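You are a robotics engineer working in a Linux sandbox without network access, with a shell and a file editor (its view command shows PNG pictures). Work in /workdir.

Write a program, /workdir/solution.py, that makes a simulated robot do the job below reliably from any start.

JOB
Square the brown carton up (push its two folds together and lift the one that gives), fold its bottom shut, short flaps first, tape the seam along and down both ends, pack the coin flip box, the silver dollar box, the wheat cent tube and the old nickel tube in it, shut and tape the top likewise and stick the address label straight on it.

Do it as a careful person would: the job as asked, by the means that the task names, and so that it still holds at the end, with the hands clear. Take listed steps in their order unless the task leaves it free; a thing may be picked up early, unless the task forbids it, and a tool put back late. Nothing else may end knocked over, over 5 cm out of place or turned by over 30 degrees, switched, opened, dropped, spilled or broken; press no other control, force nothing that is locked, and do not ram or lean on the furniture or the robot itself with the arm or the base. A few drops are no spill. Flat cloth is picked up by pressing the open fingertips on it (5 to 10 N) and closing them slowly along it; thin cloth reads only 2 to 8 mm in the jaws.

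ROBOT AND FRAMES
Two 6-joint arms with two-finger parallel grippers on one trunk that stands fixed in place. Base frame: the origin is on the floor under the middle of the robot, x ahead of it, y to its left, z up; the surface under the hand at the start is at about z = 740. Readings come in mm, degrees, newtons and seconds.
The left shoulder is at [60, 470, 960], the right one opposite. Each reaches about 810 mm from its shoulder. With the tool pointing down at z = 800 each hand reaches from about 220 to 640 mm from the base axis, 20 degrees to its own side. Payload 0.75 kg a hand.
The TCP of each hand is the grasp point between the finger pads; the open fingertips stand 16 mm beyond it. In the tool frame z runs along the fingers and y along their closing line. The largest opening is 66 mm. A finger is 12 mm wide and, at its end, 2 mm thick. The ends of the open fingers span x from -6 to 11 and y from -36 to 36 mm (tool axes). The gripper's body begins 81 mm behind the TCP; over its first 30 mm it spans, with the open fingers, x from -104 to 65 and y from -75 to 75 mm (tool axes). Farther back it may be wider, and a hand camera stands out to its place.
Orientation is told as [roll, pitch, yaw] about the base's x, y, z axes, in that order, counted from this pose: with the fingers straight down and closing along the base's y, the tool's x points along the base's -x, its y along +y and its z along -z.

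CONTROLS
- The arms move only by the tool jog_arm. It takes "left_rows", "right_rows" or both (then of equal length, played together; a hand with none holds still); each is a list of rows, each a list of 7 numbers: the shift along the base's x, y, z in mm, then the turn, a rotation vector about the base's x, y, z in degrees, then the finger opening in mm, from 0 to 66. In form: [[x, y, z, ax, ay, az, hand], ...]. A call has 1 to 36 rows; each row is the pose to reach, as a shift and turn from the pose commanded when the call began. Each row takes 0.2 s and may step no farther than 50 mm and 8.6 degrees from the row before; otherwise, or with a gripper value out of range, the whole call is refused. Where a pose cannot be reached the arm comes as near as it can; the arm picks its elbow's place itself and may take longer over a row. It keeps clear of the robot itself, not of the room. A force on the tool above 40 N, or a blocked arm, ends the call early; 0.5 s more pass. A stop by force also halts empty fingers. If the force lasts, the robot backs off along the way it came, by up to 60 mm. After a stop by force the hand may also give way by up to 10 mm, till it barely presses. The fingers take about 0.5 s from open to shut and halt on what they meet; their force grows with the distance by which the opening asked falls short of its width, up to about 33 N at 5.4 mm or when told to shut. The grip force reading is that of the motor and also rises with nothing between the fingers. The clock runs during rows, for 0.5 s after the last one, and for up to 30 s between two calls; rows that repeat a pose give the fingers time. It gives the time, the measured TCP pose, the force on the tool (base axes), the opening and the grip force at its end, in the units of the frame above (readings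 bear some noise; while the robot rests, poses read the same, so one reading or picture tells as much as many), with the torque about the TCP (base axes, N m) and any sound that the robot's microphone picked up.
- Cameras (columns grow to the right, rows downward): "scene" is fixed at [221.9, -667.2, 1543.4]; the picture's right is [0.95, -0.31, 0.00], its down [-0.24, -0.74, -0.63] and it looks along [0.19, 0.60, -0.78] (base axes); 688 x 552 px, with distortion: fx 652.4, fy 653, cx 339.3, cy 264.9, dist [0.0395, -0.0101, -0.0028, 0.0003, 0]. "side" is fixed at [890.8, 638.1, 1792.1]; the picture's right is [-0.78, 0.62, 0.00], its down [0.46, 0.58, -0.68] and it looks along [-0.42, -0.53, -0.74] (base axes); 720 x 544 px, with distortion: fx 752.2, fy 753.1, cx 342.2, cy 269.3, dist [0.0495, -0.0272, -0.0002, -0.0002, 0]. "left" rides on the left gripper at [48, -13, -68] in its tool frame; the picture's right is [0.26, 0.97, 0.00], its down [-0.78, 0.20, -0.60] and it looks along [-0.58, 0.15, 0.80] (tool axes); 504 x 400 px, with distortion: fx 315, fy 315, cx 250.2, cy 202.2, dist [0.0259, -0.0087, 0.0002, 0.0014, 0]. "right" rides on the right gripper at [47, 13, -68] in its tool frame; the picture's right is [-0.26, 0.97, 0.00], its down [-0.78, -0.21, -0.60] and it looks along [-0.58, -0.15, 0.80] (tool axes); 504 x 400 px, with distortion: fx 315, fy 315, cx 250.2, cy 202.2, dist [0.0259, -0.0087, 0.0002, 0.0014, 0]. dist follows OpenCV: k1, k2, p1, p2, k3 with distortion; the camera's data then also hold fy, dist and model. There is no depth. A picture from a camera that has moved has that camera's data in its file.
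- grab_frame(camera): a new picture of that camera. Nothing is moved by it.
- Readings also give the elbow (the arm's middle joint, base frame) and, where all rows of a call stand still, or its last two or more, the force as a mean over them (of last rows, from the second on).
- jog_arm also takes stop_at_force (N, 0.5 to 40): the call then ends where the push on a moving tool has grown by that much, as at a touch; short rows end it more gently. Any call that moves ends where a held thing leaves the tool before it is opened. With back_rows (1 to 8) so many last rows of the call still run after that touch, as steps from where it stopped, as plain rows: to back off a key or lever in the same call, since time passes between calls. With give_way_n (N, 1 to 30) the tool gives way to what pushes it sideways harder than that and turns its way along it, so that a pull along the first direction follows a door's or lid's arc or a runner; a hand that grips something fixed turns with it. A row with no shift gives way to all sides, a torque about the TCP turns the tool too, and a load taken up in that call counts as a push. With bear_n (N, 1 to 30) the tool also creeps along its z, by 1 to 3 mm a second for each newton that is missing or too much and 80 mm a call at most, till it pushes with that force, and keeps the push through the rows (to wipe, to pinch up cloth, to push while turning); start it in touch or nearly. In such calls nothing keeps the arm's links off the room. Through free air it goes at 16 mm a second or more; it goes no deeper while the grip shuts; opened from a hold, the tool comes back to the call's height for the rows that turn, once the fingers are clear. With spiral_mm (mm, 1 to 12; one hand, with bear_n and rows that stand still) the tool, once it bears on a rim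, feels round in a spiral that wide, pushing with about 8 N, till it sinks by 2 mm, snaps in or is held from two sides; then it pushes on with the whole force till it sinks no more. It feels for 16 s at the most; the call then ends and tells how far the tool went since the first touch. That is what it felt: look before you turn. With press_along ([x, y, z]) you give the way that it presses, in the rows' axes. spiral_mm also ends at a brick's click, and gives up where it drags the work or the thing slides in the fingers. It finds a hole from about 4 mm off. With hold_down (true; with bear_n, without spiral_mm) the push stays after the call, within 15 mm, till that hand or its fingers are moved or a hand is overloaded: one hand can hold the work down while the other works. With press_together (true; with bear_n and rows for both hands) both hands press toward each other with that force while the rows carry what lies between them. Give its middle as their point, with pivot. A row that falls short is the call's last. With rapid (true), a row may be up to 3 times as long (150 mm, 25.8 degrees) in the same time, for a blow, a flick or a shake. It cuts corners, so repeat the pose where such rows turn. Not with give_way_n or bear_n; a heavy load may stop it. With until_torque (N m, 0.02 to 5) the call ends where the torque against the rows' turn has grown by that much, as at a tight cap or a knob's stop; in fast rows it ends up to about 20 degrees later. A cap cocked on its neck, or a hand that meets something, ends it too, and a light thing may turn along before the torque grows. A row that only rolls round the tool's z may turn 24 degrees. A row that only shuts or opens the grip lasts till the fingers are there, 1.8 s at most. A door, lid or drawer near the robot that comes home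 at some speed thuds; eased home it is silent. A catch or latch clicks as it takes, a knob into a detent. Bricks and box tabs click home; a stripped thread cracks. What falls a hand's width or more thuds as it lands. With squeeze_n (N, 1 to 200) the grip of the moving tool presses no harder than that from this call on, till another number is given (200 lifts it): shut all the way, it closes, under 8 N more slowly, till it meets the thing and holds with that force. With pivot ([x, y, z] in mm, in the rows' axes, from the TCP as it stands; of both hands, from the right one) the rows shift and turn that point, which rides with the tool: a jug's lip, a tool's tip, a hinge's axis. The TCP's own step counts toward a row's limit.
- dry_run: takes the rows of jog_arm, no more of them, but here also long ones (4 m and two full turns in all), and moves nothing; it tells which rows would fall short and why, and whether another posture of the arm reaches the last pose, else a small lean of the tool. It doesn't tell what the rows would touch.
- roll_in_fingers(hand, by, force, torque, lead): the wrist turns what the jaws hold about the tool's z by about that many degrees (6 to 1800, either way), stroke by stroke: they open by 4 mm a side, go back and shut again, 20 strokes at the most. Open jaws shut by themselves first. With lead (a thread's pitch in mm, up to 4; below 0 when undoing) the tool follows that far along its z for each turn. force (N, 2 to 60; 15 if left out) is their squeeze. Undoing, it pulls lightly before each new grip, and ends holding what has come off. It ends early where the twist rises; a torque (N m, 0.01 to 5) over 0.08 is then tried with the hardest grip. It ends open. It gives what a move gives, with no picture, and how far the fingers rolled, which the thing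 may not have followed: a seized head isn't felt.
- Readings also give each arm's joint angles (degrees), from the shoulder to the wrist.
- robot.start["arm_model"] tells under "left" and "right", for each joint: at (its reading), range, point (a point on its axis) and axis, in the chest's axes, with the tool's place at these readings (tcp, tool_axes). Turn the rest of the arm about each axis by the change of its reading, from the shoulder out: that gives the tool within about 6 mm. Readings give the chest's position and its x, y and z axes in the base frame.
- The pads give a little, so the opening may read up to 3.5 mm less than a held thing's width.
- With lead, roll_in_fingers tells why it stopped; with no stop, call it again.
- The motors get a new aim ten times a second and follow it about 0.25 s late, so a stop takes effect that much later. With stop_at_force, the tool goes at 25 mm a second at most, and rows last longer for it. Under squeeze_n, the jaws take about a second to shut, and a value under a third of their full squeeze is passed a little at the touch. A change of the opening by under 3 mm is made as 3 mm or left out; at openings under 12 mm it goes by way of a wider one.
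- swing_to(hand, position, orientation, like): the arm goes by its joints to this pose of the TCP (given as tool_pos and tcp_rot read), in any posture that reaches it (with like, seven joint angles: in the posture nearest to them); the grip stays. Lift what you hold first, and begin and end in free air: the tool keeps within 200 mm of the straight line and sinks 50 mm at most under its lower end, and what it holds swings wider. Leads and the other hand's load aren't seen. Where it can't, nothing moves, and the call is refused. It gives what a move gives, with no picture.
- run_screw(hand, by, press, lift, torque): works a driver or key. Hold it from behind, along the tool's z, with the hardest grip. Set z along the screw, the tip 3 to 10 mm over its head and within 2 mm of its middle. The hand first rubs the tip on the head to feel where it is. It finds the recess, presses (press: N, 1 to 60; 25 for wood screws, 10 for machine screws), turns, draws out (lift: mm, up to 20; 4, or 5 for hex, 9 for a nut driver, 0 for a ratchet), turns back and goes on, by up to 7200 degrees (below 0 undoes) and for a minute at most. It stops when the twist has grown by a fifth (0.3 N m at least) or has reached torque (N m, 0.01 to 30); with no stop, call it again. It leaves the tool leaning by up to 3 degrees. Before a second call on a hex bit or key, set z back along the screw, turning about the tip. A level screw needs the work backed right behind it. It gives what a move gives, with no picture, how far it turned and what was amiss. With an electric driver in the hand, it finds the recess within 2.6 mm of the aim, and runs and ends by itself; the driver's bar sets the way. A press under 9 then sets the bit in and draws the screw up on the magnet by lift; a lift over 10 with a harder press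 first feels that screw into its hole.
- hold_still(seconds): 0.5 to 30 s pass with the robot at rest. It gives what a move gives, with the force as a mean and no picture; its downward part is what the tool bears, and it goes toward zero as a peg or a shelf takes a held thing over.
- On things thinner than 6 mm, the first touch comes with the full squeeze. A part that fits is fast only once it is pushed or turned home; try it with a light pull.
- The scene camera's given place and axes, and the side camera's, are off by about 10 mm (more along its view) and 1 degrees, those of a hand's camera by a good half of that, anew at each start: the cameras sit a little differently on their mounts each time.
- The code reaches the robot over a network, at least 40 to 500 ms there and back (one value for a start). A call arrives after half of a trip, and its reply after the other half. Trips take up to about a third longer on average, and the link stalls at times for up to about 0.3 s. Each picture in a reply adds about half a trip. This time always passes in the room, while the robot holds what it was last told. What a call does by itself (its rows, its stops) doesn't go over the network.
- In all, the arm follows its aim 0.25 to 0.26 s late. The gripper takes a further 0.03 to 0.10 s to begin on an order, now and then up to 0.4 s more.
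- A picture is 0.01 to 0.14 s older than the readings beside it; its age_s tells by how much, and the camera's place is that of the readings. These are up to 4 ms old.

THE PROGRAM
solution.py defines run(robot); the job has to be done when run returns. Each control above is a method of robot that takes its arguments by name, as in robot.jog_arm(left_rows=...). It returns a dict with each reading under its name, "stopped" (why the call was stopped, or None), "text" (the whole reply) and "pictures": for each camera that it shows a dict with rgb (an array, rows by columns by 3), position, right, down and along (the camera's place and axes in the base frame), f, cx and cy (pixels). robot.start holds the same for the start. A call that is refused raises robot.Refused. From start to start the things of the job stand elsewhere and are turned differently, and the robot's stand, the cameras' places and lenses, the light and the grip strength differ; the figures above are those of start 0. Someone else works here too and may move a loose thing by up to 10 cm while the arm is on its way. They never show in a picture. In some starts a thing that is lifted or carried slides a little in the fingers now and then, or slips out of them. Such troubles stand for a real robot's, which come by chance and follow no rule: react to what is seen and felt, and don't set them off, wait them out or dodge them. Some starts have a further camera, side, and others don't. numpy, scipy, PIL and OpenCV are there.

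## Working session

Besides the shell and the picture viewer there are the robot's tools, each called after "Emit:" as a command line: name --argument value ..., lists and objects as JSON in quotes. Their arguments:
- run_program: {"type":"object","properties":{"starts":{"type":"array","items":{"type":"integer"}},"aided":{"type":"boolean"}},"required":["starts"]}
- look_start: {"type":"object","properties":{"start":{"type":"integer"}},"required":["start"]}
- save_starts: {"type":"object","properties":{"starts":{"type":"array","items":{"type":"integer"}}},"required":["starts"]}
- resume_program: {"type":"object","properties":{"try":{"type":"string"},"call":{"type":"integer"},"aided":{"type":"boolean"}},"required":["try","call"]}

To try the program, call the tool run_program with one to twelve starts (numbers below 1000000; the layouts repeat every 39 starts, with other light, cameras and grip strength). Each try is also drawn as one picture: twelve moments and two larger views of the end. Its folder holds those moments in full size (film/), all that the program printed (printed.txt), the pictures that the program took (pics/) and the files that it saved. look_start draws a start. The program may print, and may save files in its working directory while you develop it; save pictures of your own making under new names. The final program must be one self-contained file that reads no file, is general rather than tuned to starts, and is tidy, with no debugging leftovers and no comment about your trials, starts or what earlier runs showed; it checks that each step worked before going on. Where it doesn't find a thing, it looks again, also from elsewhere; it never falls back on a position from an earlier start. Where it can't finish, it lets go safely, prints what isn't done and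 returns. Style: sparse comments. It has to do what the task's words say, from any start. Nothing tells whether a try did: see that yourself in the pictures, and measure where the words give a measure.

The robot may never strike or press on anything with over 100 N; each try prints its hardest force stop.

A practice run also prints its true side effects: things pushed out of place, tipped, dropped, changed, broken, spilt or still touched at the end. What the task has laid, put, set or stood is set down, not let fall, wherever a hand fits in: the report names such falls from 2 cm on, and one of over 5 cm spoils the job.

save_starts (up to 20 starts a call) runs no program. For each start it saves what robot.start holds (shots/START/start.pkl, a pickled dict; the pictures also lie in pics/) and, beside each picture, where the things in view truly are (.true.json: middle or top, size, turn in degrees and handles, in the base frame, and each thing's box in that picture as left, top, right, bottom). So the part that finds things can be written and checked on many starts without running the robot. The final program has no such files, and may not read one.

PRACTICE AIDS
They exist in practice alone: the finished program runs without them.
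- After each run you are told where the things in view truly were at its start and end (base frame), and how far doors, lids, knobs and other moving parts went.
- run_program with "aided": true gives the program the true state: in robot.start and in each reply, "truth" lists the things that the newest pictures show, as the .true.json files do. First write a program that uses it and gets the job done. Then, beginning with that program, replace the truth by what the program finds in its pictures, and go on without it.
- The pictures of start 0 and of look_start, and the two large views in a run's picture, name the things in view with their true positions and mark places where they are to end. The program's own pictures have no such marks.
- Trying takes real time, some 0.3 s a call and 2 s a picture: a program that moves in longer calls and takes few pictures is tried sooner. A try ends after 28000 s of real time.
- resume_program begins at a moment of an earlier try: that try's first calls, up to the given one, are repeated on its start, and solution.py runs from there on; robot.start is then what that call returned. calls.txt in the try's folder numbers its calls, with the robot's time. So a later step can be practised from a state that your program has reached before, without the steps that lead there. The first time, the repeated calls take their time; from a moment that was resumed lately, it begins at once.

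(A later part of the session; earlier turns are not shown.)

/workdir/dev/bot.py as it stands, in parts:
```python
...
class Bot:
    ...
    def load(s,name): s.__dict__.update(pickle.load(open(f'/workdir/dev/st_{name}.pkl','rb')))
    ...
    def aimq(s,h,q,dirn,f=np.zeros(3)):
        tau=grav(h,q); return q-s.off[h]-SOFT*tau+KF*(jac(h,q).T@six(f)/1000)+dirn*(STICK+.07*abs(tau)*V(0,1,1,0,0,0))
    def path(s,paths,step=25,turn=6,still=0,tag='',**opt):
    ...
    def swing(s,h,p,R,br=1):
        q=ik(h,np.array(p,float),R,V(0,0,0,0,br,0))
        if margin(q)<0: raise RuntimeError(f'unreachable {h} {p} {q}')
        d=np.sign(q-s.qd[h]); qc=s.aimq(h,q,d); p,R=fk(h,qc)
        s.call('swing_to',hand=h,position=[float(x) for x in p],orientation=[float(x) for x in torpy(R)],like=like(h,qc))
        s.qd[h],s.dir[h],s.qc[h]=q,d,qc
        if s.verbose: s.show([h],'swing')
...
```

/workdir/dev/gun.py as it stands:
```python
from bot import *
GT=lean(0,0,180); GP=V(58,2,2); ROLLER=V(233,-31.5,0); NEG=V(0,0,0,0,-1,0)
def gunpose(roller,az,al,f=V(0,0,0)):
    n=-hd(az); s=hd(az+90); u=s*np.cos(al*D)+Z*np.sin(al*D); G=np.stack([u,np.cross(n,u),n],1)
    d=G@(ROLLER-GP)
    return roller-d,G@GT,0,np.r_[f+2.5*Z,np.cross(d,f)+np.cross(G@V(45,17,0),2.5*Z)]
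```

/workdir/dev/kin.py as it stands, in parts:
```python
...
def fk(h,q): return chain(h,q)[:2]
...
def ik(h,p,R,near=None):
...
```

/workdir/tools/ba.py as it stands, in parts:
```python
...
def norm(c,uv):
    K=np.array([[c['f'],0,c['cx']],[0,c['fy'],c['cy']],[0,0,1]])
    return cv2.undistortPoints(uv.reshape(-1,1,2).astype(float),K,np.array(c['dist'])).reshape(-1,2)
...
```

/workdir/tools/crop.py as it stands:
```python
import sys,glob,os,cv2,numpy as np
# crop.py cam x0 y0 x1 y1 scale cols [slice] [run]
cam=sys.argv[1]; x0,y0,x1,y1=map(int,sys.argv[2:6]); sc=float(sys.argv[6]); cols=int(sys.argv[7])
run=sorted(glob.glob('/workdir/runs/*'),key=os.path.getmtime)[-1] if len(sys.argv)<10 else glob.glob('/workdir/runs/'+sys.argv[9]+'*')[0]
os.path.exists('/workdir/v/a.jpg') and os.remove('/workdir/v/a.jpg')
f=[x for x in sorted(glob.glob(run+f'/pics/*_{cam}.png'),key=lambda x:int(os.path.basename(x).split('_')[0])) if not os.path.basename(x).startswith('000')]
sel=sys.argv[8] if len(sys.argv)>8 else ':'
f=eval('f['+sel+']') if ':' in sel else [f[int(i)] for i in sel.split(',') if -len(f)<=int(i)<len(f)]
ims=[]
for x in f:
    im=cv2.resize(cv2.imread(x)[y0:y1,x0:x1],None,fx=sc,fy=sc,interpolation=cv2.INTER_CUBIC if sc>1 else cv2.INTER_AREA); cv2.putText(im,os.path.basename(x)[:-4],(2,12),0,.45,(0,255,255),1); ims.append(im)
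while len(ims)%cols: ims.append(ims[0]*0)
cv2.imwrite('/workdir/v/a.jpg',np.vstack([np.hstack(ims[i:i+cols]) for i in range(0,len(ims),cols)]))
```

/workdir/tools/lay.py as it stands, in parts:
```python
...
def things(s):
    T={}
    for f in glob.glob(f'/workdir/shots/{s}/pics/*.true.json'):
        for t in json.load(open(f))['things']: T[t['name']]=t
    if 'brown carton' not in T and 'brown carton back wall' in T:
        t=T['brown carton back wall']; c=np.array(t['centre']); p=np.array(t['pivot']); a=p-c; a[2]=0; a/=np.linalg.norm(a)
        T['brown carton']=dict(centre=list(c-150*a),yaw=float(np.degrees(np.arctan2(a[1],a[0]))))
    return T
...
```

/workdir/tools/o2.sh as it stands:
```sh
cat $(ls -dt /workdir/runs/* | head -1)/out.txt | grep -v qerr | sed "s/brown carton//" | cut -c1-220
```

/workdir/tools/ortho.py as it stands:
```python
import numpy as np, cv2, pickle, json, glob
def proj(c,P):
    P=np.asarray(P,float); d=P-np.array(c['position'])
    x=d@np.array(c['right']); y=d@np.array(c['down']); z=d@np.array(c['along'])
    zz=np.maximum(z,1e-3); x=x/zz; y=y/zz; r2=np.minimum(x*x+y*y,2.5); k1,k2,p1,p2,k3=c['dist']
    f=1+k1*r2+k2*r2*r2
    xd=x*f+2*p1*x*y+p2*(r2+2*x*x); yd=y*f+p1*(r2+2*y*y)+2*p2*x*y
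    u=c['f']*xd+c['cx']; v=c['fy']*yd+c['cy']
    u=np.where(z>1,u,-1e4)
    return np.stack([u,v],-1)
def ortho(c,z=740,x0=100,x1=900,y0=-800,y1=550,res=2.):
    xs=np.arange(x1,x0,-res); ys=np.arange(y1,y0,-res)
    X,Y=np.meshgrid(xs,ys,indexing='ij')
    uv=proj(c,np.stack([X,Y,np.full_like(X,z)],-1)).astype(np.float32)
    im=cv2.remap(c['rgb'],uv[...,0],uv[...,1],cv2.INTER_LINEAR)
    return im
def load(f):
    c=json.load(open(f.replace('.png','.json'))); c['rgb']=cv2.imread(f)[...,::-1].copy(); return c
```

```bash
cd /workdir; sh tools/o2.sh ; python3 tools/crop.py side 170 130 430 350 1.4 4 -8:
```

```text
#462 t825.7  l p[ 403.1 -157.1  967.6] e[-2.3 -0.7  2.6] re[-0.2  0.  -0.3] F[-4.1  7.4 -0.5] w0.0 g33.4 
[-18.1 -25.4  83. ] -148.0 51 [880.0, 966.0] None
#465 t828.5  l p[ 404.6 -156.4  926.4] e[-0.8  0.   0.4] re[-0.1 -0.   0.2] F[ 0.6 -1.2  1.9] w0.0 g33.5 
[-18.3 -23.2  42. ] -147.0 50 [840.0, 925.0] None
#468 t831.9  l p[ 392.4 -135.2  885. ] e[0.6 0.3 0. ] re[ 0.1 -0.1  0.1] F[ 4.6 -8.9 -2. ] w0.0 g33.2 
[ -7.2 -22.   22. ] -147.0 21 [840.0, 884.0] None
#471 t834.2  l p[ 389.9 -131.4  867.3] e[ 0.8 -0.2  2.3] re[-0.5  0.1  0.3] F[ 1.3 -2.3  1.5] w0.0 g32.8 
[ -3.6 -22.   13. ] -147.0 1 [840.0, 866.0] None
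#475 t839.9  r p[ 428.4 -207.2  856.6] e[0.2 1.2 3.3] re[ 0.2 -0.4 -0.2] F[-2.  -1.4 17.1] w0.0 g23.6 
[ -3.6 -22.   12. ] -147.0 0 [839.0, 864.0] None
#478 t845.0  l p[354.4 -76.7 920. ] e[0.7 0.1 0. ] re[-0.2 -0.1  0.3] F[ 1.9 -5.7 -2.4] w13.9 g0.0 
[  0.9 -21.5   1. ] -147.0 0 [839.0, 842.0] None
#481 t849.0  r p[ 399.9 -152.8  856.9] e[ 16.9 -14.    3.6] re[-0.2 -0.9 -2.1] F[ 1.6 -7.7 13.7] w0.0 g24.2 
[ 58.9 -13.6   1. ] -152.0 0 [839.0, 842.0] None
#486 t854.4  r p[ 329.5 -330.  1038.6] e[-0.5  0.  -1.4] re[-0.2 -0.3  0.3] F[3.1 2.7 0.9] w0.0 g24.1 
[ 63.3 -16.7   1. ] -153.0 0 [839.0, 842.0] None
```

View /workdir/v/a.jpg

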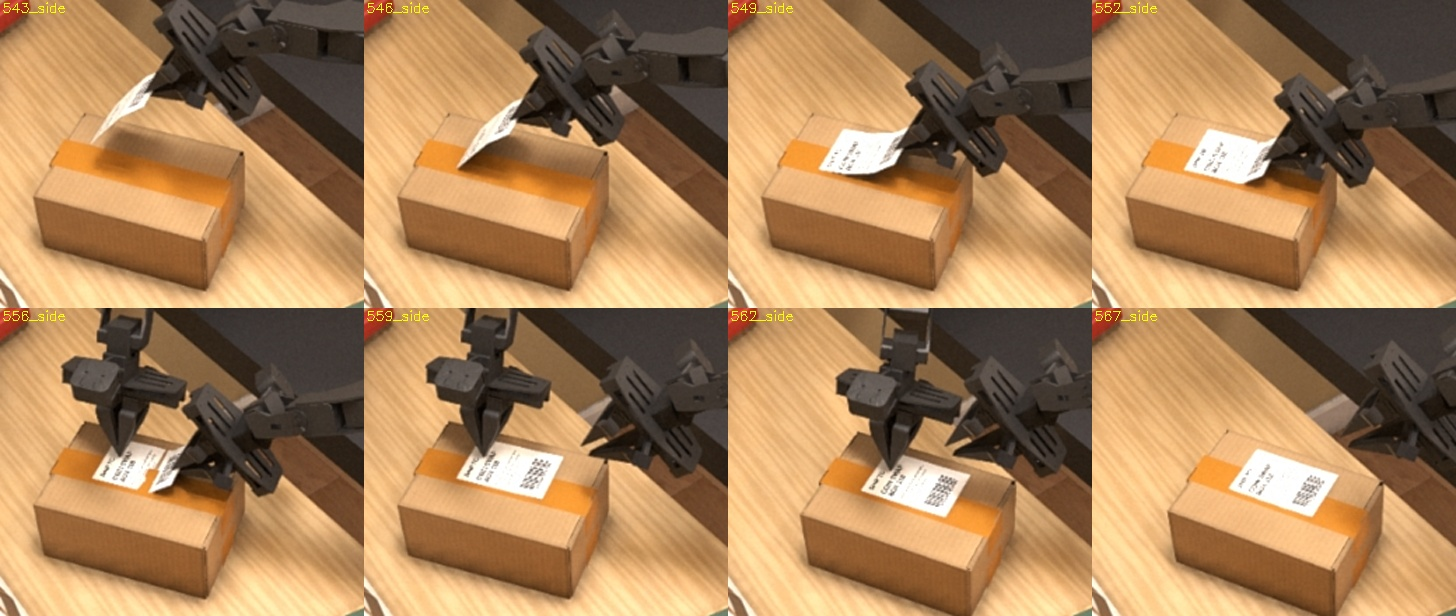

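```bash
cd /workdir; cat tools/fitarm.py; cat runs/005_start0/solution.py | head -40; python3 - <<'E'
import pickle,numpy as np
for s in(0,18,1):
    out,X,S=pickle.load(open(f'/workdir/runs/005_start{s}/ba.pkl','rb'))
    print(s,len(out),len(X),np.histogram(X[:,2],[600,725,735,745,755,780,850,1100])[0],[o['cnt'] for o in out if o['cam'] in('scene','side')])
E
python3 tools/fitarm.py runs/005_start0 2>&1 | tail -12
```

```text
import sys,pickle; sys.path[:0]=['/workdir/dev','/workdir/tools']
from ba import *
def grav(h,q):
    p,R,P,A=chain(h,q); S,E,W=P[0],P[2],P[3]
    ms=[(.8,S+.68*(E-S),1),(.8,E+.35*(W-E),2),(.12,E+.85*(W-E),3),(.3,W+R[:,2]*40,4),(.75,W+R[:,2]*100-R[:,0]*12,5)]
    return np.array([sum(m*9.81e-3*np.cross(c-P[j],V(0,0,-1))@A[j] for m,c,k in ms if k>=j) for j in range(6)])
runs=sys.argv[1:]
data=[]
for r,run in enumerate(runs):
    out,X,S=pickle.load(open(run+'/ba.pkl','rb'))
    for o in out:
        h=o['cam']
        if h in SIDE and o['cnt']>=60:
            p=np.array(o['last'][h+'_tool_pos']); Rt=rpy(o['last'][h+'_tcp_rot']); q0=joints(h,o['last'][h+'_joint angles']); q=ik(h,p,Rt,q0); qc=ik(h,*o['cmd'][h],q0)
            data.append((r,h,q,grav(h,q),Rt.T@(o['C0']-p),Rt.T@o['R0'],o['C'],o['R'],qc))
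NR=len(runs)
def model(x,mode):
    per=x[:NR*2*18].reshape(NR,2,18); g=x[NR*36:NR*36+NR*7].reshape(NR,7); sh=x[NR*43:]
    res=[]
    for r,h,q,tau,c,Rc,C,R,qc in data:
        a=per[r,int(h=='right')]
        qt=q+a[:6]+sh[:6]*tau+sh[6:12]*np.tanh(tau/V(1,.2,.2,.05,.05,.02))+sh[12:18]*np.tanh((qc-q)/.1)
        p,Rt=fk(h,qt); Cm=p+Rt@(c+a[6:9]); Rm=Rt@rmat(a[9:12])@Rc
        B=rmat(a[15:18]); Cm=shoulder(h)+B@(Cm-shoulder(h))+a[12:15]; Rm=B@Rm
        G=rmat(g[r,3:6]); o=V(450,0,800); Cm=o+(1+g[r,6]/100)*G@(Cm-o)+g[r,:3]; Rm=G@Rm
        res.append(np.r_[Cm-C,rvec(Rm@R.T)])
    return np.array(res),per,g,sh

n=NR*43+18; r0=model(np.zeros(n),0)[0]; J=np.stack([(model(np.eye(n)[i]*.1,0)[0]-r0)/.1 for i in range(n)],-1)
for mode,(sb,sc,sl,sd) in {'offs':(.001,.001,.001,.001),'+compl':(.001,5,.001,.001),'+lash':(.001,.001,2,.001),'both':(.001,5,2,.001),'+dir':(.001,5,2,2),'+base':(1,5,2,2)}.items():
    sig=np.r_[np.tile(np.r_[[2]*6,[4]*3,[1]*3,[5*sb]*3,[.5*sb]*3],NR*2),np.tile([5,5,5,.7,.7,.7,1],NR),[sc]*6,[sl]*6,[sd]*6]
    x=np.zeros(n); sg=V(.7,.7,.7,.15,.15,.15); w=np.ones(len(r0))
    for it in range(12):
        res,per,g,sh=model(x,0)
        if it>1: w=1/(1+((res/sg)**2).mean(1)/2)
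        A=(J/sg[None,:,None]*np.sqrt(w)[:,None,None]).reshape(-1,n); b=(res/sg*np.sqrt(w)[:,None]).ravel()
        x=x-np.linalg.solve(A.T@A+np.diag(1/sig**2),A.T@b+x/sig**2)
    print(mode,'med',np.median(abs(res),0),'p90',np.percentile(abs(res),90,axis=0),'\n',sh.reshape(3,6)) 
    if mode in('both',): print(per.reshape(-1,18)[:,:12])
import sys; sys.path.insert(0,'/workdir/dev')
from bot import *
def run(robot):
    b=Bot(robot); rng=np.random.default_rng(1); b.verbose=False
    for h in SIDE: print(h,fk(h,b.q(h))[0]-b.read(h)[0],rvec(fk(h,b.q(h))[1]@b.read(h)[1].T))
    for h,o in(('left','right'),('right','left')):
        b.swing(o,V(330,430*SIDE[o],1050),rpy([0,0,0]))
        b.pic('scene'); b.pic('side')
        n=0
        while n<22:
            tg=V(rng.uniform(380,600),rng.uniform(-120,230) if h=='left' else rng.uniform(-480,100),760)
            p=V(rng.uniform(300,520),rng.uniform(-80,380)*SIDE[h],rng.uniform(900,1080))
            cam=V(-.58,.15*SIDE[h],.8)
            z=unit(tg-p); R=rmat(rvec(Rot.align_vectors([z],[DOWN@cam])[0].as_matrix()))@DOWN; R=rmat(z*rng.uniform(-70,70))@R
            q=ik(h,p,R)
            if margin(q)<6 or R[2,2]>-.45 or abs(q[4])<20 or abs(q[3])>80: continue
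            try: b.swing(h,p,R)
            except robot.Refused as e: print(e); continue
            b.call('hold_still',seconds=.5); b.pic(h); n+=1
            print(h,n,q,b.q(h)-q,fk(h,b.q(h))[0]-b.read(h)[0])
        b.swing(h,V(330,430*SIDE[h],1050),rpy([0,0,0]))
    pickle.dump(b.log,open('log.pkl','wb'))
0 48 1232 [  2  32 296 168 203 331 200] [np.int64(166), np.int64(78), np.int64(170), np.int64(92)]
18 48 857 [  1   6  72 255 213 202 108] [np.int64(126), np.int64(164), np.int64(147), np.int64(150)]
1 48 1184 [  6  60 371 111 221 289 124] [np.int64(151), np.int64(90), np.int64(176), np.int64(93)]
 [ 0.    0.05 -0.34 -0.04  0.04 -0.12]
 [-0.   -0.   -0.    0.   -0.   -0.  ]]
[[ 0.14 -0.12 -0.19 -0.97 -0.53  2.12  4.81 -5.91  0.49 -0.07  0.29  0.8 ]
 [-1.23  0.18 -0.15  2.28  0.87 -0.83  0.48 -2.71  1.44  0.68  0.1  -0.12]]
+dir med [0.41 0.34 0.23 0.06 0.07 0.02] p90 [1.03 0.88 0.65 0.16 0.16 0.11] 
 [[ 0.   -0.01  0.11 -0.27 -0.4   2.7 ]
 [ 0.    0.02 -0.36 -0.06  0.03 -0.11]
 [-0.   -0.08 -0.03 -0.01 -0.03 -0.04]]
+base med [0.27 0.22 0.15 0.03 0.04 0.02] p90 [0.66 0.45 0.56 0.08 0.13 0.07] 
 [[ 0.   -0.01  0.   -0.19 -0.12  0.62]
 [ 0.    0.22 -0.09 -0.01  0.   -0.04]
 [ 0.   -0.1  -0.01 -0.01 -0.01 -0.03]]
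```

```bash
cd /workdir; python3 - <<'E'
import cv2,numpy as np,os
ims=[]
for s in(1,3,6,9,13,15,16,20,23,28,30,38):
    a=cv2.imread(f'shots/{s}/pics/000_scene.png'); a=cv2.resize(a,(384,300),interpolation=cv2.INTER_AREA); cv2.putText(a,str(s),(3,18),0,.7,(0,255,255),2); ims.append(a)
cv2.imwrite('v/a.jpg',np.vstack([np.hstack(ims[i:i+4]) for i in range(0,12,4)]))
import json
for s in range(0,39,3):
    c=json.load(open(f'shots/{s}/pics/000_scene.json')); d=json.load(open(f'shots/{s}/pics/000_side.json')) if os.path.exists(f'shots/{s}/pics/000_side.json') else None
    print(s,np.round(c['position']),round(c['f']),d and np.round(d['position']))
print([s for s in range(39) if not os.path.exists(f'shots/{s}/pics/000_side.json')])
E
```

```text
0 [ 222. -667. 1543.] 652 [ 891.  638. 1792.]
3 [ 443.  585. 1399.] 721 [ 152. -212. 1774.]
6 [-147.  406. 1430.] 762 [ 774. -437. 1578.]
9 [ 178. -692. 1492.] 762 [ 609.  571. 1862.]
12 [ 350.  575. 1407.] 665 [  88. -660. 1407.]
15 [ 558. -458. 1590.] 535 [-383. -620. 2174.]
18 [ 760.  648. 1400.] 620 [ 127.  984. 1595.]
21 [ 294. 1270. 1962.] 762 [ 387.  692. 1493.]
24 [ 190. -763. 1437.] 756 [ 769.  434. 1437.]
27 [ 301.  708. 1409.] 667 [ 719. -466. 1545.]
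30 [-168.  831. 2140.] 762 [ 702.  389. 1569.]
33 [ 889.  380. 1434.] 608 [-212. 1545. 2071.]
36 [ 356.  615. 1449.] 658 [ 289. -626. 1546.]
[]
```

View /workdir/v/a.jpg

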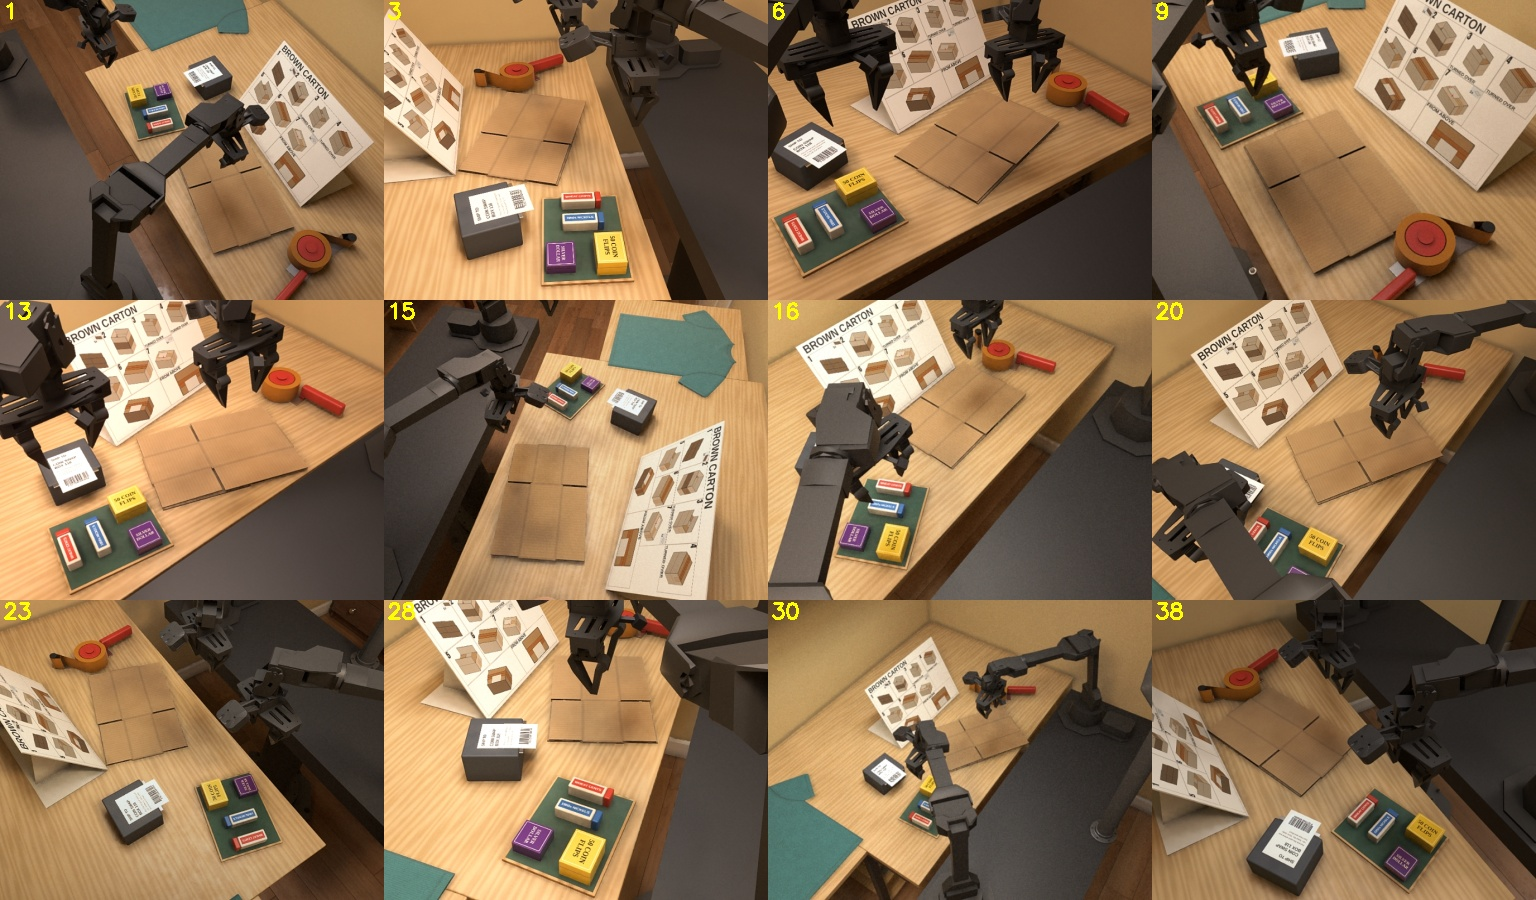

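```bash
cd /workdir; python3 - <<'E'
import pickle,numpy as np,json,glob
np.set_printoptions(precision=2,suppress=True)
for s in(0,18,1):
    out,X,S=pickle.load(open(f'/workdir/runs/005_start{s}/ba.pkl','rb'))
    P=X[(X[:,2]>770)&(X[:,0]>580)&(X[:,1]<100)]
    for it in range(6):
        c=np.median(P,0) if it==0 else P.mean(0); n=np.linalg.svd(P-c)[2][2]; d=(P-c)@n; P=P[abs(d)<max(2,np.percentile(abs(d),85))]
    n*=-np.sign(n[0]); l=np.cross([0,0,1],n); l/=np.linalg.norm(l); u=np.cross(n,l)
    print(s,len(P),c,n,'lean',np.degrees(np.arcsin(n[2])),'lat',((P-c)@l).min(),((P-c)@l).max(),'z',P[:,2].min(),P[:,2].max(),'foot',c-u*(c[2]-740)/u[2])
L=pickle.load(open('runs/066_start0/log.pkl','rb'))
seen={}
for f in glob.glob('runs/0[3-6]*/log.pkl'):
    for e in pickle.load(open(f,'rb')):
        for t in e.get('truth') or []: seen[t['name']]=t
    if 'carton leaflet' in seen and 'red tape gun' in seen: break
print([k for k in seen if 'carton ' not in k]); print(seen.get('carton leaflet'),seen.get('red tape gun'))
st=pickle.load(open('shots/0/start.pkl','rb')); print(st.keys()); print(st['pictures']['left'].keys())
E
```

```text
0 253 [ 699.61 -192.14  877.01] [-0.87  0.04  0.5 ] lean 29.827433090005343 lat -153.8380147974627 199.33320384720236 z 770.7390853137526 1005.6454558202172 foot [ 621.12 -188.88  740.  ]
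18 117 [ 758.83 -156.61  871.16] [-0.87  0.06  0.49] lean 29.377226503035054 lat -209.71704584258393 187.0226891446792 z 773.4114181968952 1014.1250449490707 foot [ 685.15 -151.79  740.  ]
1 153 [ 751.71 -233.97  862.02] [-0.86  0.07  0.5 ] lean 29.8616763980837 lat -169.79800203991843 173.97917533935168 z 771.4097237595629 1002.2457305101387 foot [ 681.86 -228.52  740.  ]
['brown carton', 'address label', 'label feeder', 'goods board', 'red tape gun']
{'name': 'carton leaflet', 'centre': [716.0, -247.0, 873.0], 'size': [420.0, 193.0, 265.0], 'yaw': -92.0, 'tilt': 0, 'foot_top_z': [740.0, 1005.0]} {'name': 'red tape gun', 'centre': [471.0, -578.0, 769.0], 'size': [307.0, 125.0, 58.0], 'yaw': 16.0, 'tilt': 0, 'foot_top_z': [740.0, 798.0], 'handles': [[386.0, -620.0, 769.0]]}
dict_keys(['stopped', 'text', 't', 'left_tool_pos', 'left_tcp_rot', 'left_contact_force', 'left_torque', 'left_width', 'left_finger_force', 'left_joint angles', 'left_elbow', 'right_tool_pos', 'right_tcp_rot', 'right_contact_force', 'right_torque', 'right_width', 'right_finger_force', 'right_joint angles', 'right_elbow', 'chest position', 'chest axes', 'pictures', 'arm_model'])
dict_keys(['position', 'right', 'down', 'along', 'f', 'cx', 'cy', 'fy', 'dist', 'model', 'age_s', 'rgb'])
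```

```bash
cd /workdir; python3 - <<'E'
import cv2,numpy as np,os,sys
sys.path.insert(0,'tools')
from ortho import *
ims=[]
for s,cam in((0,'side'),(21,'scene'),(33,'side'),(30,'scene')):
    c=load(f'shots/{s}/pics/000_{cam}.png'); a=c['rgb'][...,::-1].copy()
    def L(p,q,col=(0,255,0)):
        u=proj(c,np.linspace(p,q,20)); cv2.polylines(a,[u.astype(np.int32)],False,col,1)
    for x in(180,-200): L([x,-650,833],[x,650,833])
    for y in(-470,470): L([60,y,833],[60,y,960],(255,0,0))
    L([0,0,833],[0,0,1500],(0,255,255))
    ims.append(cv2.resize(a,(620,480),interpolation=cv2.INTER_AREA))
cv2.imwrite('v/a.jpg',np.vstack([np.hstack(ims[i:i+2]) for i in range(0,4,2)]))
E
```

```text
(no output)
```

View /workdir/v/a.jpg

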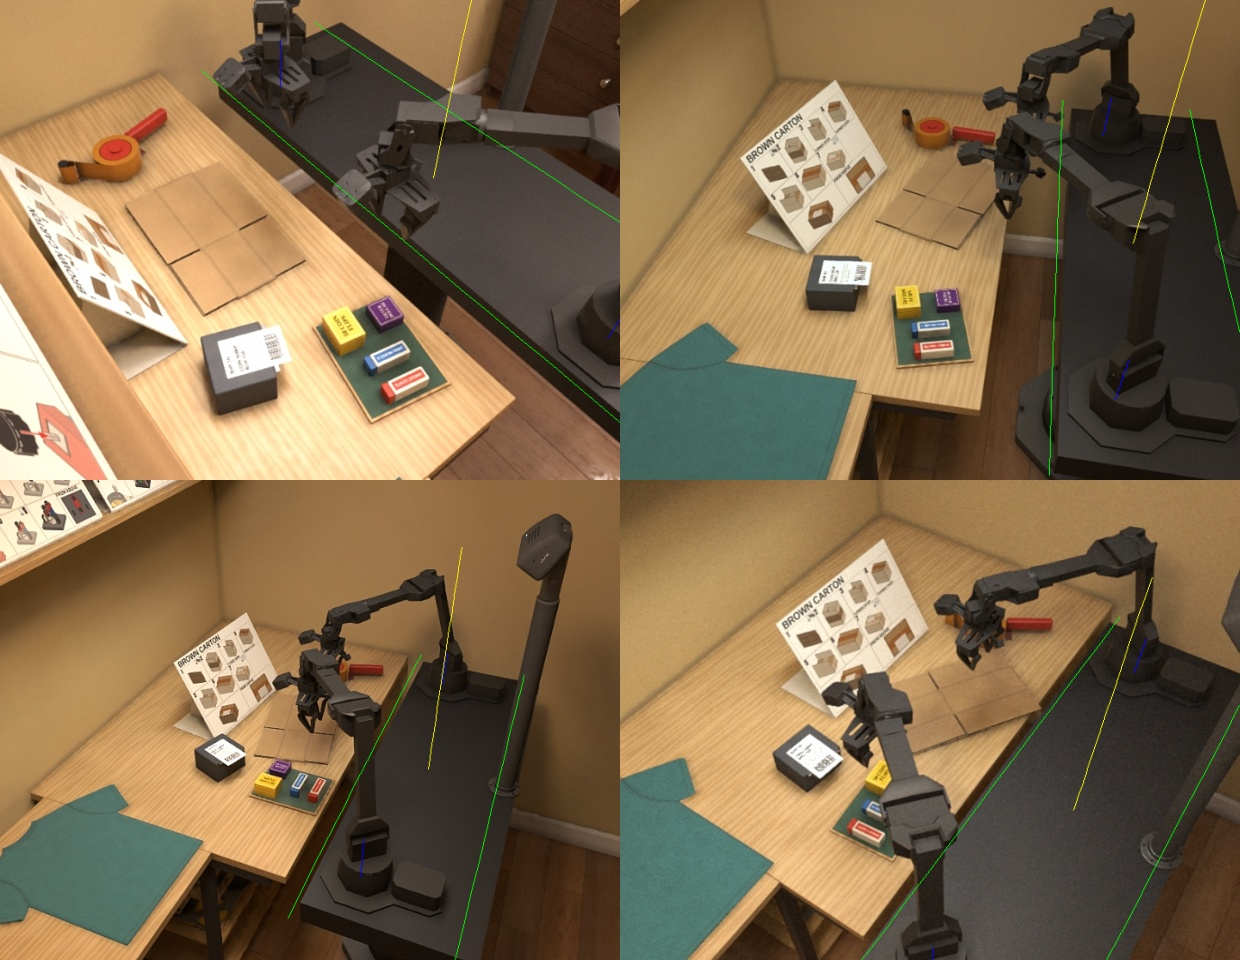

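```bash
mkdir -p /workdir/src; cd /workdir; df -h . | tail -1; cat > src/a_base.py <<'E'
"""Makes up the carton, packs it, tapes it shut and labels it. Units: mm, degrees, newtons."""
from collections import namedtuple

import cv2
import numpy as np
from scipy.spatial.transform import Rotation

TABLE = 740.0
DEG = np.pi / 180
X, Y, Z = np.eye(3)
NONE = np.zeros(3)


class Failed(Exception):
    """A step did not come off."""


class Slipped(Failed):
    """What a hand held has left it."""


# ---------------------------------------------------------------- geometry

def vec(*values):
    return np.array(values, float)


def norm(v):
    return np.linalg.norm(v, axis=-1)


def unit(v):
    return v / norm(v)[..., None]


def sin(a):
    return np.sin(a * DEG)


def cos(a):
    return np.cos(a * DEG)


def wrap(a, period=360):
    return (a + period / 2) % period - period / 2


def heading(azimuth):
    return vec(cos(azimuth), sin(azimuth), 0)


def azimuth_of(v):
    return np.arctan2(v[1], v[0]) / DEG


def level(p, z=0.0):
    return vec(p[0], p[1], z)


def about(axis, angle):
    """Rotation about the x (0), y (1) or z (2) axis; the angle may be an array."""
    i, j = (axis + 1) % 3, (axis + 2) % 3
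    R = np.zeros(np.shape(angle) + (3, 3))
    R[..., axis, axis] = 1
    R[..., i, i] = R[..., j, j] = cos(angle)
    R[..., j, i] = sin(angle)
    R[..., i, j] = -sin(angle)
    return R


def turned(v):
    return Rotation.from_rotvec(v, degrees=True).as_matrix()


def turn_of(R):
    return Rotation.from_matrix(R).as_rotvec(degrees=True)


def pointing(z, y):
    """Tool axes with the fingers along z, closing along y."""
    z = unit(z)
    y = unit(y - z * (z @ y))
    return np.stack([np.cross(y, z), y, z], 1)


def leaning(azimuth, tilt, spin=0):
    """Tool axes with the fingers tilted from straight down toward an azimuth."""
    return about(2, azimuth) @ about(1, 180 - tilt) @ about(2, spin)


Block = namedtuple('Block', 'centre axes half')


def block(foot, azimuth, size):
    """An upright cuboid, given by the middle of its underside."""
    return Block(foot + size[2] / 2 * Z, about(2, azimuth), vec(*size) / 2)


def gaps(points, blocks):
    """Signed distance from each point to the nearest block."""
    centre, axes, half = (np.array(a) for a in zip(*blocks))
    d = abs(np.einsum('bji,...bj->...bi', axes, points[..., None, :] - centre, optimize=True)) - half
    return (norm(np.maximum(d, 0)) + np.minimum(d.max(-1), 0)).min(-1)


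# ---------------------------------------------------------------- arms

DOWN = leaning(0, 0)
OPEN = 66.0
TIP = vec(-5, 0, 16)
RANGES = np.array([(-175, 175), (-104, 70), (2, 178), (-175, 175), (-105, 126), (-175, 175)], float)
UPPER_ARM, FOREARM, HAND = vec(60, 0, 300), 300.0, 200.0
SAG = vec(.13, .13, .1, .65, .42, 1.8)  # degrees for each N m of the arm's own weight
GIVE = vec(.76, .21, .21, .9, .43, 2)  # degrees for each N m that the tool is to exert
STICTION = vec(.07, .14, .1, .12, .14, .18)
FINGER_BALLS = 10

# A pose of the tool with its opening and the force (or force and torque) that it is to exert.
Way = namedtuple('Way', 'p R width push', defaults=(None, NONE))


def touch(point, R, width=0, push=NONE, tip=TIP):
    return Way(point - R @ tip, R, width, push)


def shifted(way, by, **changes):
    return way._replace(p=way.p + by, **changes)


def wrench(push):
    return np.r_[push, np.zeros(6 - len(push))]


def slack(q):
    """Degrees left to the nearest joint limit or singular posture."""
    if q is None:
        return -99.0
    return min((q - RANGES[:, 0]).min(), (RANGES[:, 1] - q).min(), q[2] - 20, abs(q[4]) - 6)


class Arm:
    def __init__(self, name, side, reply):
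        self.name, self.side = name, side
        self.shoulder = vec(60, 470 * side, 960)
        self.mirror = vec(-side, 1, 1, -side, 1, -side)
        self.offset = np.zeros(6)  # true less read joint angles
        self.held = np.zeros((0, 4))  # balls round what is carried, in tool axes
        self.width = OPEN
        self.take(reply)
        self.rest_here()

    def take(self, reply):
        self.opening = reply[self.name + '_width']
        self.read_pose = (vec(*reply[self.name + '_tool_pos']),
                          Rotation.from_euler('xyz', reply[self.name + '_tcp_rot'], degrees=True).as_matrix() @ DOWN)
        q = np.delete(reply[self.name + '_joint angles'], 2) * self.mirror
        finer = self.solve(*self.read_pose, q[4])
        self.read = finer if finer is not None and abs(finer - q).max() < 0.4 else q

    def rest_here(self):
        self.goal, self.sent = self.q, self.read
        self.sense, self.push = np.zeros(6), np.zeros(6)

    @property
    def q(self):
        return self.read + self.offset

    @property
    def pose(self):
        return self.links(self.q)[:2]

    @property
    def way(self):
        return Way(*self.links(self.goal)[:2], self.width, self.push)

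    @property
    def tip(self):
        p, R = self.pose
        return p + R @ TIP

    def links(self, q):
        """Tool point, tool axes, elbow, wrist and joint axes for one or many postures."""
        R, axes = np.eye(3), []
        for joint, axis in enumerate((2, 1, 1, 2, 1, 2)):
            R = R @ about(axis, q[..., joint])
            axes.append(R[..., axis])
            if joint == 1:
                elbow = self.shoulder + R @ UPPER_ARM
        wrist = elbow + FOREARM * axes[3]
        return wrist + HAND * axes[5], R, elbow, wrist, np.array(axes)

    def solve(self, p, R, bend=1):
        """Joint angles for a tool pose, with the wrist bent to the side that the sign of bend tells."""
        w = p - HAND * R[:, 2] - self.shoulder
        upper, crank = norm(UPPER_ARM), np.arctan2(UPPER_ARM[0], UPPER_ARM[2]) / DEG
        c = (w @ w - upper ** 2 - FOREARM ** 2) / (2 * upper * FOREARM)
        if abs(c) > 1:
            return None
        elbow = np.arccos(c) / DEG
        rise = (np.arctan2(norm(w[:2]), w[2]) - np.arctan2(FOREARM * sin(elbow), upper + FOREARM * c)) / DEG
        M = (about(2, azimuth_of(w)) @ about(1, rise + elbow)).T @ R
        s = 1 if bend >= 0 else -1
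        return vec(azimuth_of(w), rise - crank, elbow + crank, azimuth_of(s * M[:, 2]),
                   s * np.arccos(np.clip(M[2, 2], -1, 1)) / DEG, azimuth_of(s * vec(-M[2, 0], M[2, 1])))

    def aim(self, q, sense, push):
        """What to command so that the soft, sticky joints come to q while the tool exerts a push."""
        p, R, elbow, wrist, axes = self.links(q)
        pivots = np.array([self.shoulder] * 2 + [elbow] + [wrist] * 3)
        masses = ((1, .8, self.shoulder + .68 * (elbow - self.shoulder)), (2, .8, elbow + .35 * (wrist - elbow)),
                  (3, .12, elbow + .85 * (wrist - elbow)), (4, .3, wrist + 40 * R[:, 2]),
                  (5, .75, wrist + R @ vec(-12, 0, 100)))
        weight = sum((np.arange(6) <= joint) * (np.cross(at - pivots, -9.81e-3 * kg * Z) * axes).sum(1)
                     for joint, kg, at in masses)
        exerted = (np.cross(axes, p - pivots) @ push[:3] + axes @ push[3:]) / 1000
        friction = STICTION + .07 * abs(weight) * vec(0, 1, 1, 0, 0, 0)
        return q - self.offset - SAG * weight + GIVE * exerted + sense * friction

    def balls(self, q, width):
        """Centres and radii of balls that cover the fingers, the hand, its load and the arm."""
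        fingers = [(x, s * (width / 2 + y), z, r) for s in (-1, 1) for x, y, z, r in
                   ((1, 1, 10, 7), (2, 3, -5, 11), (1, 6, -25, 18), (-14, 10, -52, 18), (16, 10, -52, 18))]
        body = [(0, s * (width / 2 + 14), -74, 22) for s in (-1, 1)]
        body += [(x, y, -97, 21) for x in (-10, 10) for y in (-60, -30, 0, 30, 60)]
        body += [(-13, 0, -125, 32), (-86, -6, -125, 30), (-86, 6, -125, 30), (-55, 0, -132, 22),
                 (53, -13 * self.side, -92, 16), (0, 0, -160, 36), (0, 0, -200, 38)]
        local = np.vstack([fingers, body, self.held])
        p, R, elbow, wrist, _ = self.links(q)
        along = vec(0, .2, .4, .6, .8)[:, None]
        centres = [p[..., None, :] + local[:, :3] @ np.swapaxes(R, -1, -2),
                   elbow[..., None, :] + along * (wrist - elbow)[..., None, :],
                   self.shoulder + (along + .1) * (elbow - self.shoulder)[..., None, :]]
        return np.concatenate(centres, -2), np.r_[local[:, 3], 52, 46, 40, 36, 38, [44] * 5]


class Rig:
    """Both arms, and the blocks that they have to keep clear of."""

    CROSSING = vec(-15, -25, 115, -30, 15, 110)  # where the right wrist can be bent over to its other side

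    def __init__(self, robot):
        self.robot = robot
        self.left, self.right = Arm('left', 1, robot.start), Arm('right', -1, robot.start)
        self.arms = (self.left, self.right)
        self.heard = ''
        self.chance = np.random.default_rng(0)
        self.things = {'table': block(vec(600, 0, TABLE - 200), 0, (1200, 2400, 200)),
                       'stand': block(vec(-50, 0, 635), 0, (450, 1300, 200)),
                       'wall': block(vec(400, -1000, 600), 0, (1600, 360, 1200))}

    def call(self, control, **arguments):
        reply = getattr(self.robot, control)(**arguments)
        if 'left_tool_pos' in reply:
            for arm in self.arms:
                arm.take(reply)
        self.heard += reply.get('heard') or ''
        return reply

    def other(self, arm):
        return self.right if arm is self.left else self.left

    def room(self, arm, postures, width, ignore=(), fingers=True, alone=False):
        """Least distance from the arm to anything else, for each posture."""
        centres, radii = arm.balls(postures, width)
        if not fingers:
            centres, radii = centres[:, FINGER_BALLS:], radii[FINGER_BALLS:]
        free = gaps(centres, [b for name, b in self.things.items() if name not in ignore])
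        if not alone:
            other = self.other(arm)
            theirs, sizes = other.balls(other.goal, other.width)
            free = np.minimum(free, (norm(centres[..., None, :] - theirs) - sizes).min(-1))
        return (free - radii)[:, :-5].min(1)

    def ease(self, arm, ways, bend=1, ignore=(), fingers=False):
        """How comfortably a run of poses can be taken: 1 with room to spare, under 0 not at all."""
        postures = [arm.solve(w.p, w.R, bend) for w in ways]
        least = min(slack(q) for q in postures)
        if least < 0:
            return least / 10 - 1
        postures = np.array(postures)
        if abs(np.diff(postures, axis=0)).max(initial=0) > 170:
            return -1.0
        room = self.room(arm, postures, max(w.width or 0 for w in ways), ignore, fingers, alone=True).min()
        return min(1, least / 10, (postures[:, 2].min() - 30) / 20, room / 20)

    def route(self, arm, target):
        """Postures to pass through on a free way to the target."""
        ends = np.array([arm.goal, target])
        at_ends = self.room(arm, ends, arm.width) - 2

        def spare(stops):
            legs = zip([arm.goal] + stops, stops + [target])
            q = np.vstack([np.linspace(a, b, int(abs(a - b)[:3].max() / 2 + abs(a - b)[3:].max() / 6) + 2)
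                           for a, b in legs])
            gone = np.r_[0, np.cumsum(norm(np.diff(arm.links(q)[0], axis=0)))]
            wanted = np.minimum(25, np.minimum(at_ends[0] + gone / 4, at_ends[1] + (gone[-1] - gone) / 4))
            return (self.room(arm, q, arm.width) - wanted).min()

        def raised(q, by):
            p, R = arm.links(q)[:2]
            return arm.solve(p + by * Z, R, q[4])

        tries = [[]] + [[raised(ends.mean(0), by)] for by in (60, 130)]
        tries += [[raised(arm.goal, a), raised(target, b)] for a in (50, 120) for b in (50, 120)]
        best, most = [], -np.inf
        for n in range(700):
            if n < len(tries):
                stops = tries[n]
            else:
                base = best if len(best) == 2 and n % 2 else np.linspace(*ends, 4)[1:3] - vec(0, 20, 0, 0, 0, 0)
                spread = vec(12, 12, 15, 30, 20, 40) * self.chance.uniform(0.2, 1.3)
                stops = [q + spread * self.chance.normal(size=6) for q in base]
            if all(slack(q) > 0 and q[4] * target[4] > 0 for q in stops):
                margin = spare(stops)
                if margin > most:
                    best, most = stops, margin
                if margin >= 0:
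                    break
        if most < -15:
            raise Failed(f'no free way for the {arm.name} arm')
        return best + [target]

    def travel(self, arm, way, bend=1, rest=0):
        """Goes to a pose through free air."""
        target = way if isinstance(way, np.ndarray) else arm.solve(way.p, way.R, bend)
        if slack(target) < 0:
            raise Failed(f'the {arm.name} arm cannot reach that far')
        if target[4] * arm.goal[4] < 0:
            side = vec(1, 1, 1, 1, np.sign(target[4]), 1)
            self.travel(arm, self.CROSSING * side * vec(1, 1, 1, 1, -1, 1))
            self.swing(arm, self.CROSSING * side)
        self.play({arm: self.joint_steps(arm, self.route(arm, target))}, rest)
        if norm(arm.pose[0] - arm.way.p) > 12:
            self.swing(arm, arm.goal)

    def joint_steps(self, arm, stops):
        steps = []
        for a, b in zip([arm.goal] + stops, stops):
            p, R = arm.links(np.linspace(a, b, 21))[:2]
            turn = norm(turn_of(R[1:] @ np.swapaxes(R[:-1], 1, 2))).max()
            n = int(max(abs(a - b).max() / 8, 20 * turn / 7, 20 * norm(np.diff(p, axis=0)).max() / 35)) + 1
            steps += [(q, arm.width, np.zeros(6)) for q in np.linspace(a, b, n + 1)[1:]]
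        return steps

    def move(self, arm, *ways, **options):
        self.move_both({arm: ways}, **options)

    def move_both(self, runs, step=25, turn=6, rest=1, **options):
        """Goes in straight lines from pose to pose, the arms in step with each other."""
        steps = {arm: [] for arm in runs}
        at = {arm: arm.way for arm in runs}
        for ways in zip(*runs.values()):
            to = {arm: Way(w.p, w.R, at[arm].width if w.width is None else w.width, wrench(w.push))
                  for arm, w in zip(runs, ways)}
            n = int(max(max(norm(b.p - a.p) / step, norm(turn_of(b.R @ a.R.T)) / turn, norm((b.push - a.push)[:3]) / 3)
                        for a, b in zip(at.values(), to.values())) + 0.999) or 1
            for arm in runs:
                a, b = at[arm], to[arm]
                for k in np.arange(1, n + 1) / n:
                    q = arm.solve(a.p + k * (b.p - a.p), turned(k * turn_of(b.R @ a.R.T)) @ a.R, arm.goal[4])
                    if slack(q) < -3 or abs(q - (steps[arm][-1][0] if steps[arm] else arm.goal)).max() > 90:
                        raise Failed(f'the {arm.name} arm cannot follow that line')
                    steps[arm].append((q, b.width, a.push + k * (b.push - a.push)))
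            at = to
        self.play(steps, rest, **options)

    def grip(self, arm, width, **options):
        self.move(arm, arm.way._replace(width=width), rest=2, **options)
        return arm.opening

    def play(self, steps, rest=0, **options):
        """Sends rows of (posture, opening, push), split so that none is too long."""
        count = max(map(len, steps.values())) + rest
        last = {arm: (arm.goal, arm.sense, arm.sent) for arm in steps}
        rows = []
        for i in range(count):
            row, parts = {}, 1
            for arm, run in steps.items():
                q, width, push = run[min(i, len(run) - 1)]
                sense = np.clip(last[arm][1] + (q - last[arm][0]) / 0.15, -1, 1)
                row[arm] = (q, sense, arm.aim(q, sense, push), width, push)
                p, R = arm.links(np.array([last[arm][2], row[arm][2]]))[:2]
                parts = max(parts, int(max(norm(p[1] - p[0]) / 45, norm(turn_of(R[1] @ R[0].T)) / 8)) + 1)
            for k in np.arange(1, parts + 1) / parts:
                rows.append({arm: (*r[:2], last[arm][2] + k * (r[2] - last[arm][2]), *r[3:]) for arm, r in row.items()})
            last = row
        for first in range(0, len(rows), 36):
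            batch = rows[first:first + 36]
            arguments = {}
            for arm in steps:
                p, R = arm.links(np.array([arm.sent] + [row[arm][2] for row in batch]))[:2]
                widths = [row[arm][3] for row in batch]
                arguments[arm.name + '_rows'] = np.c_[p[1:] - p[0], turn_of(R[1:] @ R[0].T), widths].tolist()
            stopped = self.call('jog_arm', **arguments, **options)['stopped']
            for arm in steps:
                arm.goal, arm.sense, arm.sent, arm.width, arm.push = batch[-1][arm]
            if stopped:
                for arm in steps:
                    arm.rest_here()
                    arm.width = arm.opening if arm.opening > arm.width + 5 and not len(arm.held) else arm.width
                raise (Slipped if 'left the tool' in stopped else Failed)(stopped)

    def swing(self, arm, q):
        """A short move by the joints, after which the commanded pose is known exactly."""
        sense, push = np.sign(q - arm.goal), np.zeros(6)
        sent = arm.aim(q, sense, push)
        p, R = arm.links(sent)[:2]
        self.call('swing_to', hand=arm.name, position=p.tolist(), like=np.insert(sent * arm.mirror, 2, 0).tolist(),
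                  orientation=Rotation.from_matrix(R @ DOWN).as_euler('xyz', degrees=True).tolist())
        arm.goal, arm.sense, arm.sent, arm.push = q, sense, sent, push

    def settle(self, arm):
        """Takes out what is left between the wanted and the measured pose."""
        for _ in range(3):
            p, R = arm.pose
            if norm(p - arm.way.p) < 2 and norm(turn_of(R @ arm.way.R.T)) < 1.2:
                return
            goal = arm.goal
            self.play({arm: [(goal + 0.9 * (goal - arm.q), arm.width, arm.push)]}, rest=1)
            arm.goal = goal
E
cat > tools/build.py <<'E'
import glob
src='\n\n'.join(open(f).read() for f in sorted(glob.glob('/workdir/src/[a-z]_*.py')))
open('/workdir/dev/sol.py','w').write(src); print(len(src.split('\n')),'lines')
E
python3 tools/build.py; python3 - <<'E'
import sys,pickle,time; sys.path.insert(0,'/workdir/dev')
from sol import *
import kin
np.set_printoptions(precision=2,suppress=True)
class R: pass
err=[]
for s in range(39):
    R.start=pickle.load(open(f'/workdir/shots/{s}/start.pkl','rb')); g=Rig(R)
    for a in g.arms:
        q=np.delete(R.start[a.name+'_joint angles'],2)*a.mirror
        err.append(np.r_[norm(a.links(q)[0]-a.read_pose[0]),a.q,a.read_pose[0]])
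err=np.array(err); print(err.max(0),err.min(0))
a=g.right; q=vec(10,20,100,40,-50,30); print(a.solve(*a.links(q)[:2],-1),a.solve(*a.links(q)[:2],1),kin.ik('right',*kin.fk('right',q)))
import os; os.chdir('/tmp'); import bot
b=bot.Bot(R); print(b.aimq('right',q,np.ones(6),vec(3,4,5)),a.aim(q,np.ones(6),wrench(vec(3,4,5))))
t=time.time(); [a.solve(*a.links(q)[:2],-1) for i in range(1000)]; print(time.time()-t)
t=time.time(); [g.room(a,np.linspace(q,q+5,30),66) for i in range(100)]; print((time.time()-t)*10,'ms')
E
```

```text
/dev/vda        252G  2.8G   79G   4% /
421 lines
[   1.34   64.     51.75  106.16    0.13  105.91   63.69  468.3   378.6
 1079.3 ] [   0.27  -61.69  -12.41   23.37   -0.15   74.29  -61.61  262.   -310.3
  949.1 ]
[ 10.  20. 100.  40. -50.  30.] [  10.   20.  100. -140.   50. -150.] [  10.   20.  100. -140.   50. -150.]
[ 11.9  19.1  99.4  38.9 -50.2  30. ] [ 11.9  19.1  99.4  38.9 -50.2  30. ]
0.08804488182067871
3.3045363426208496 ms
```

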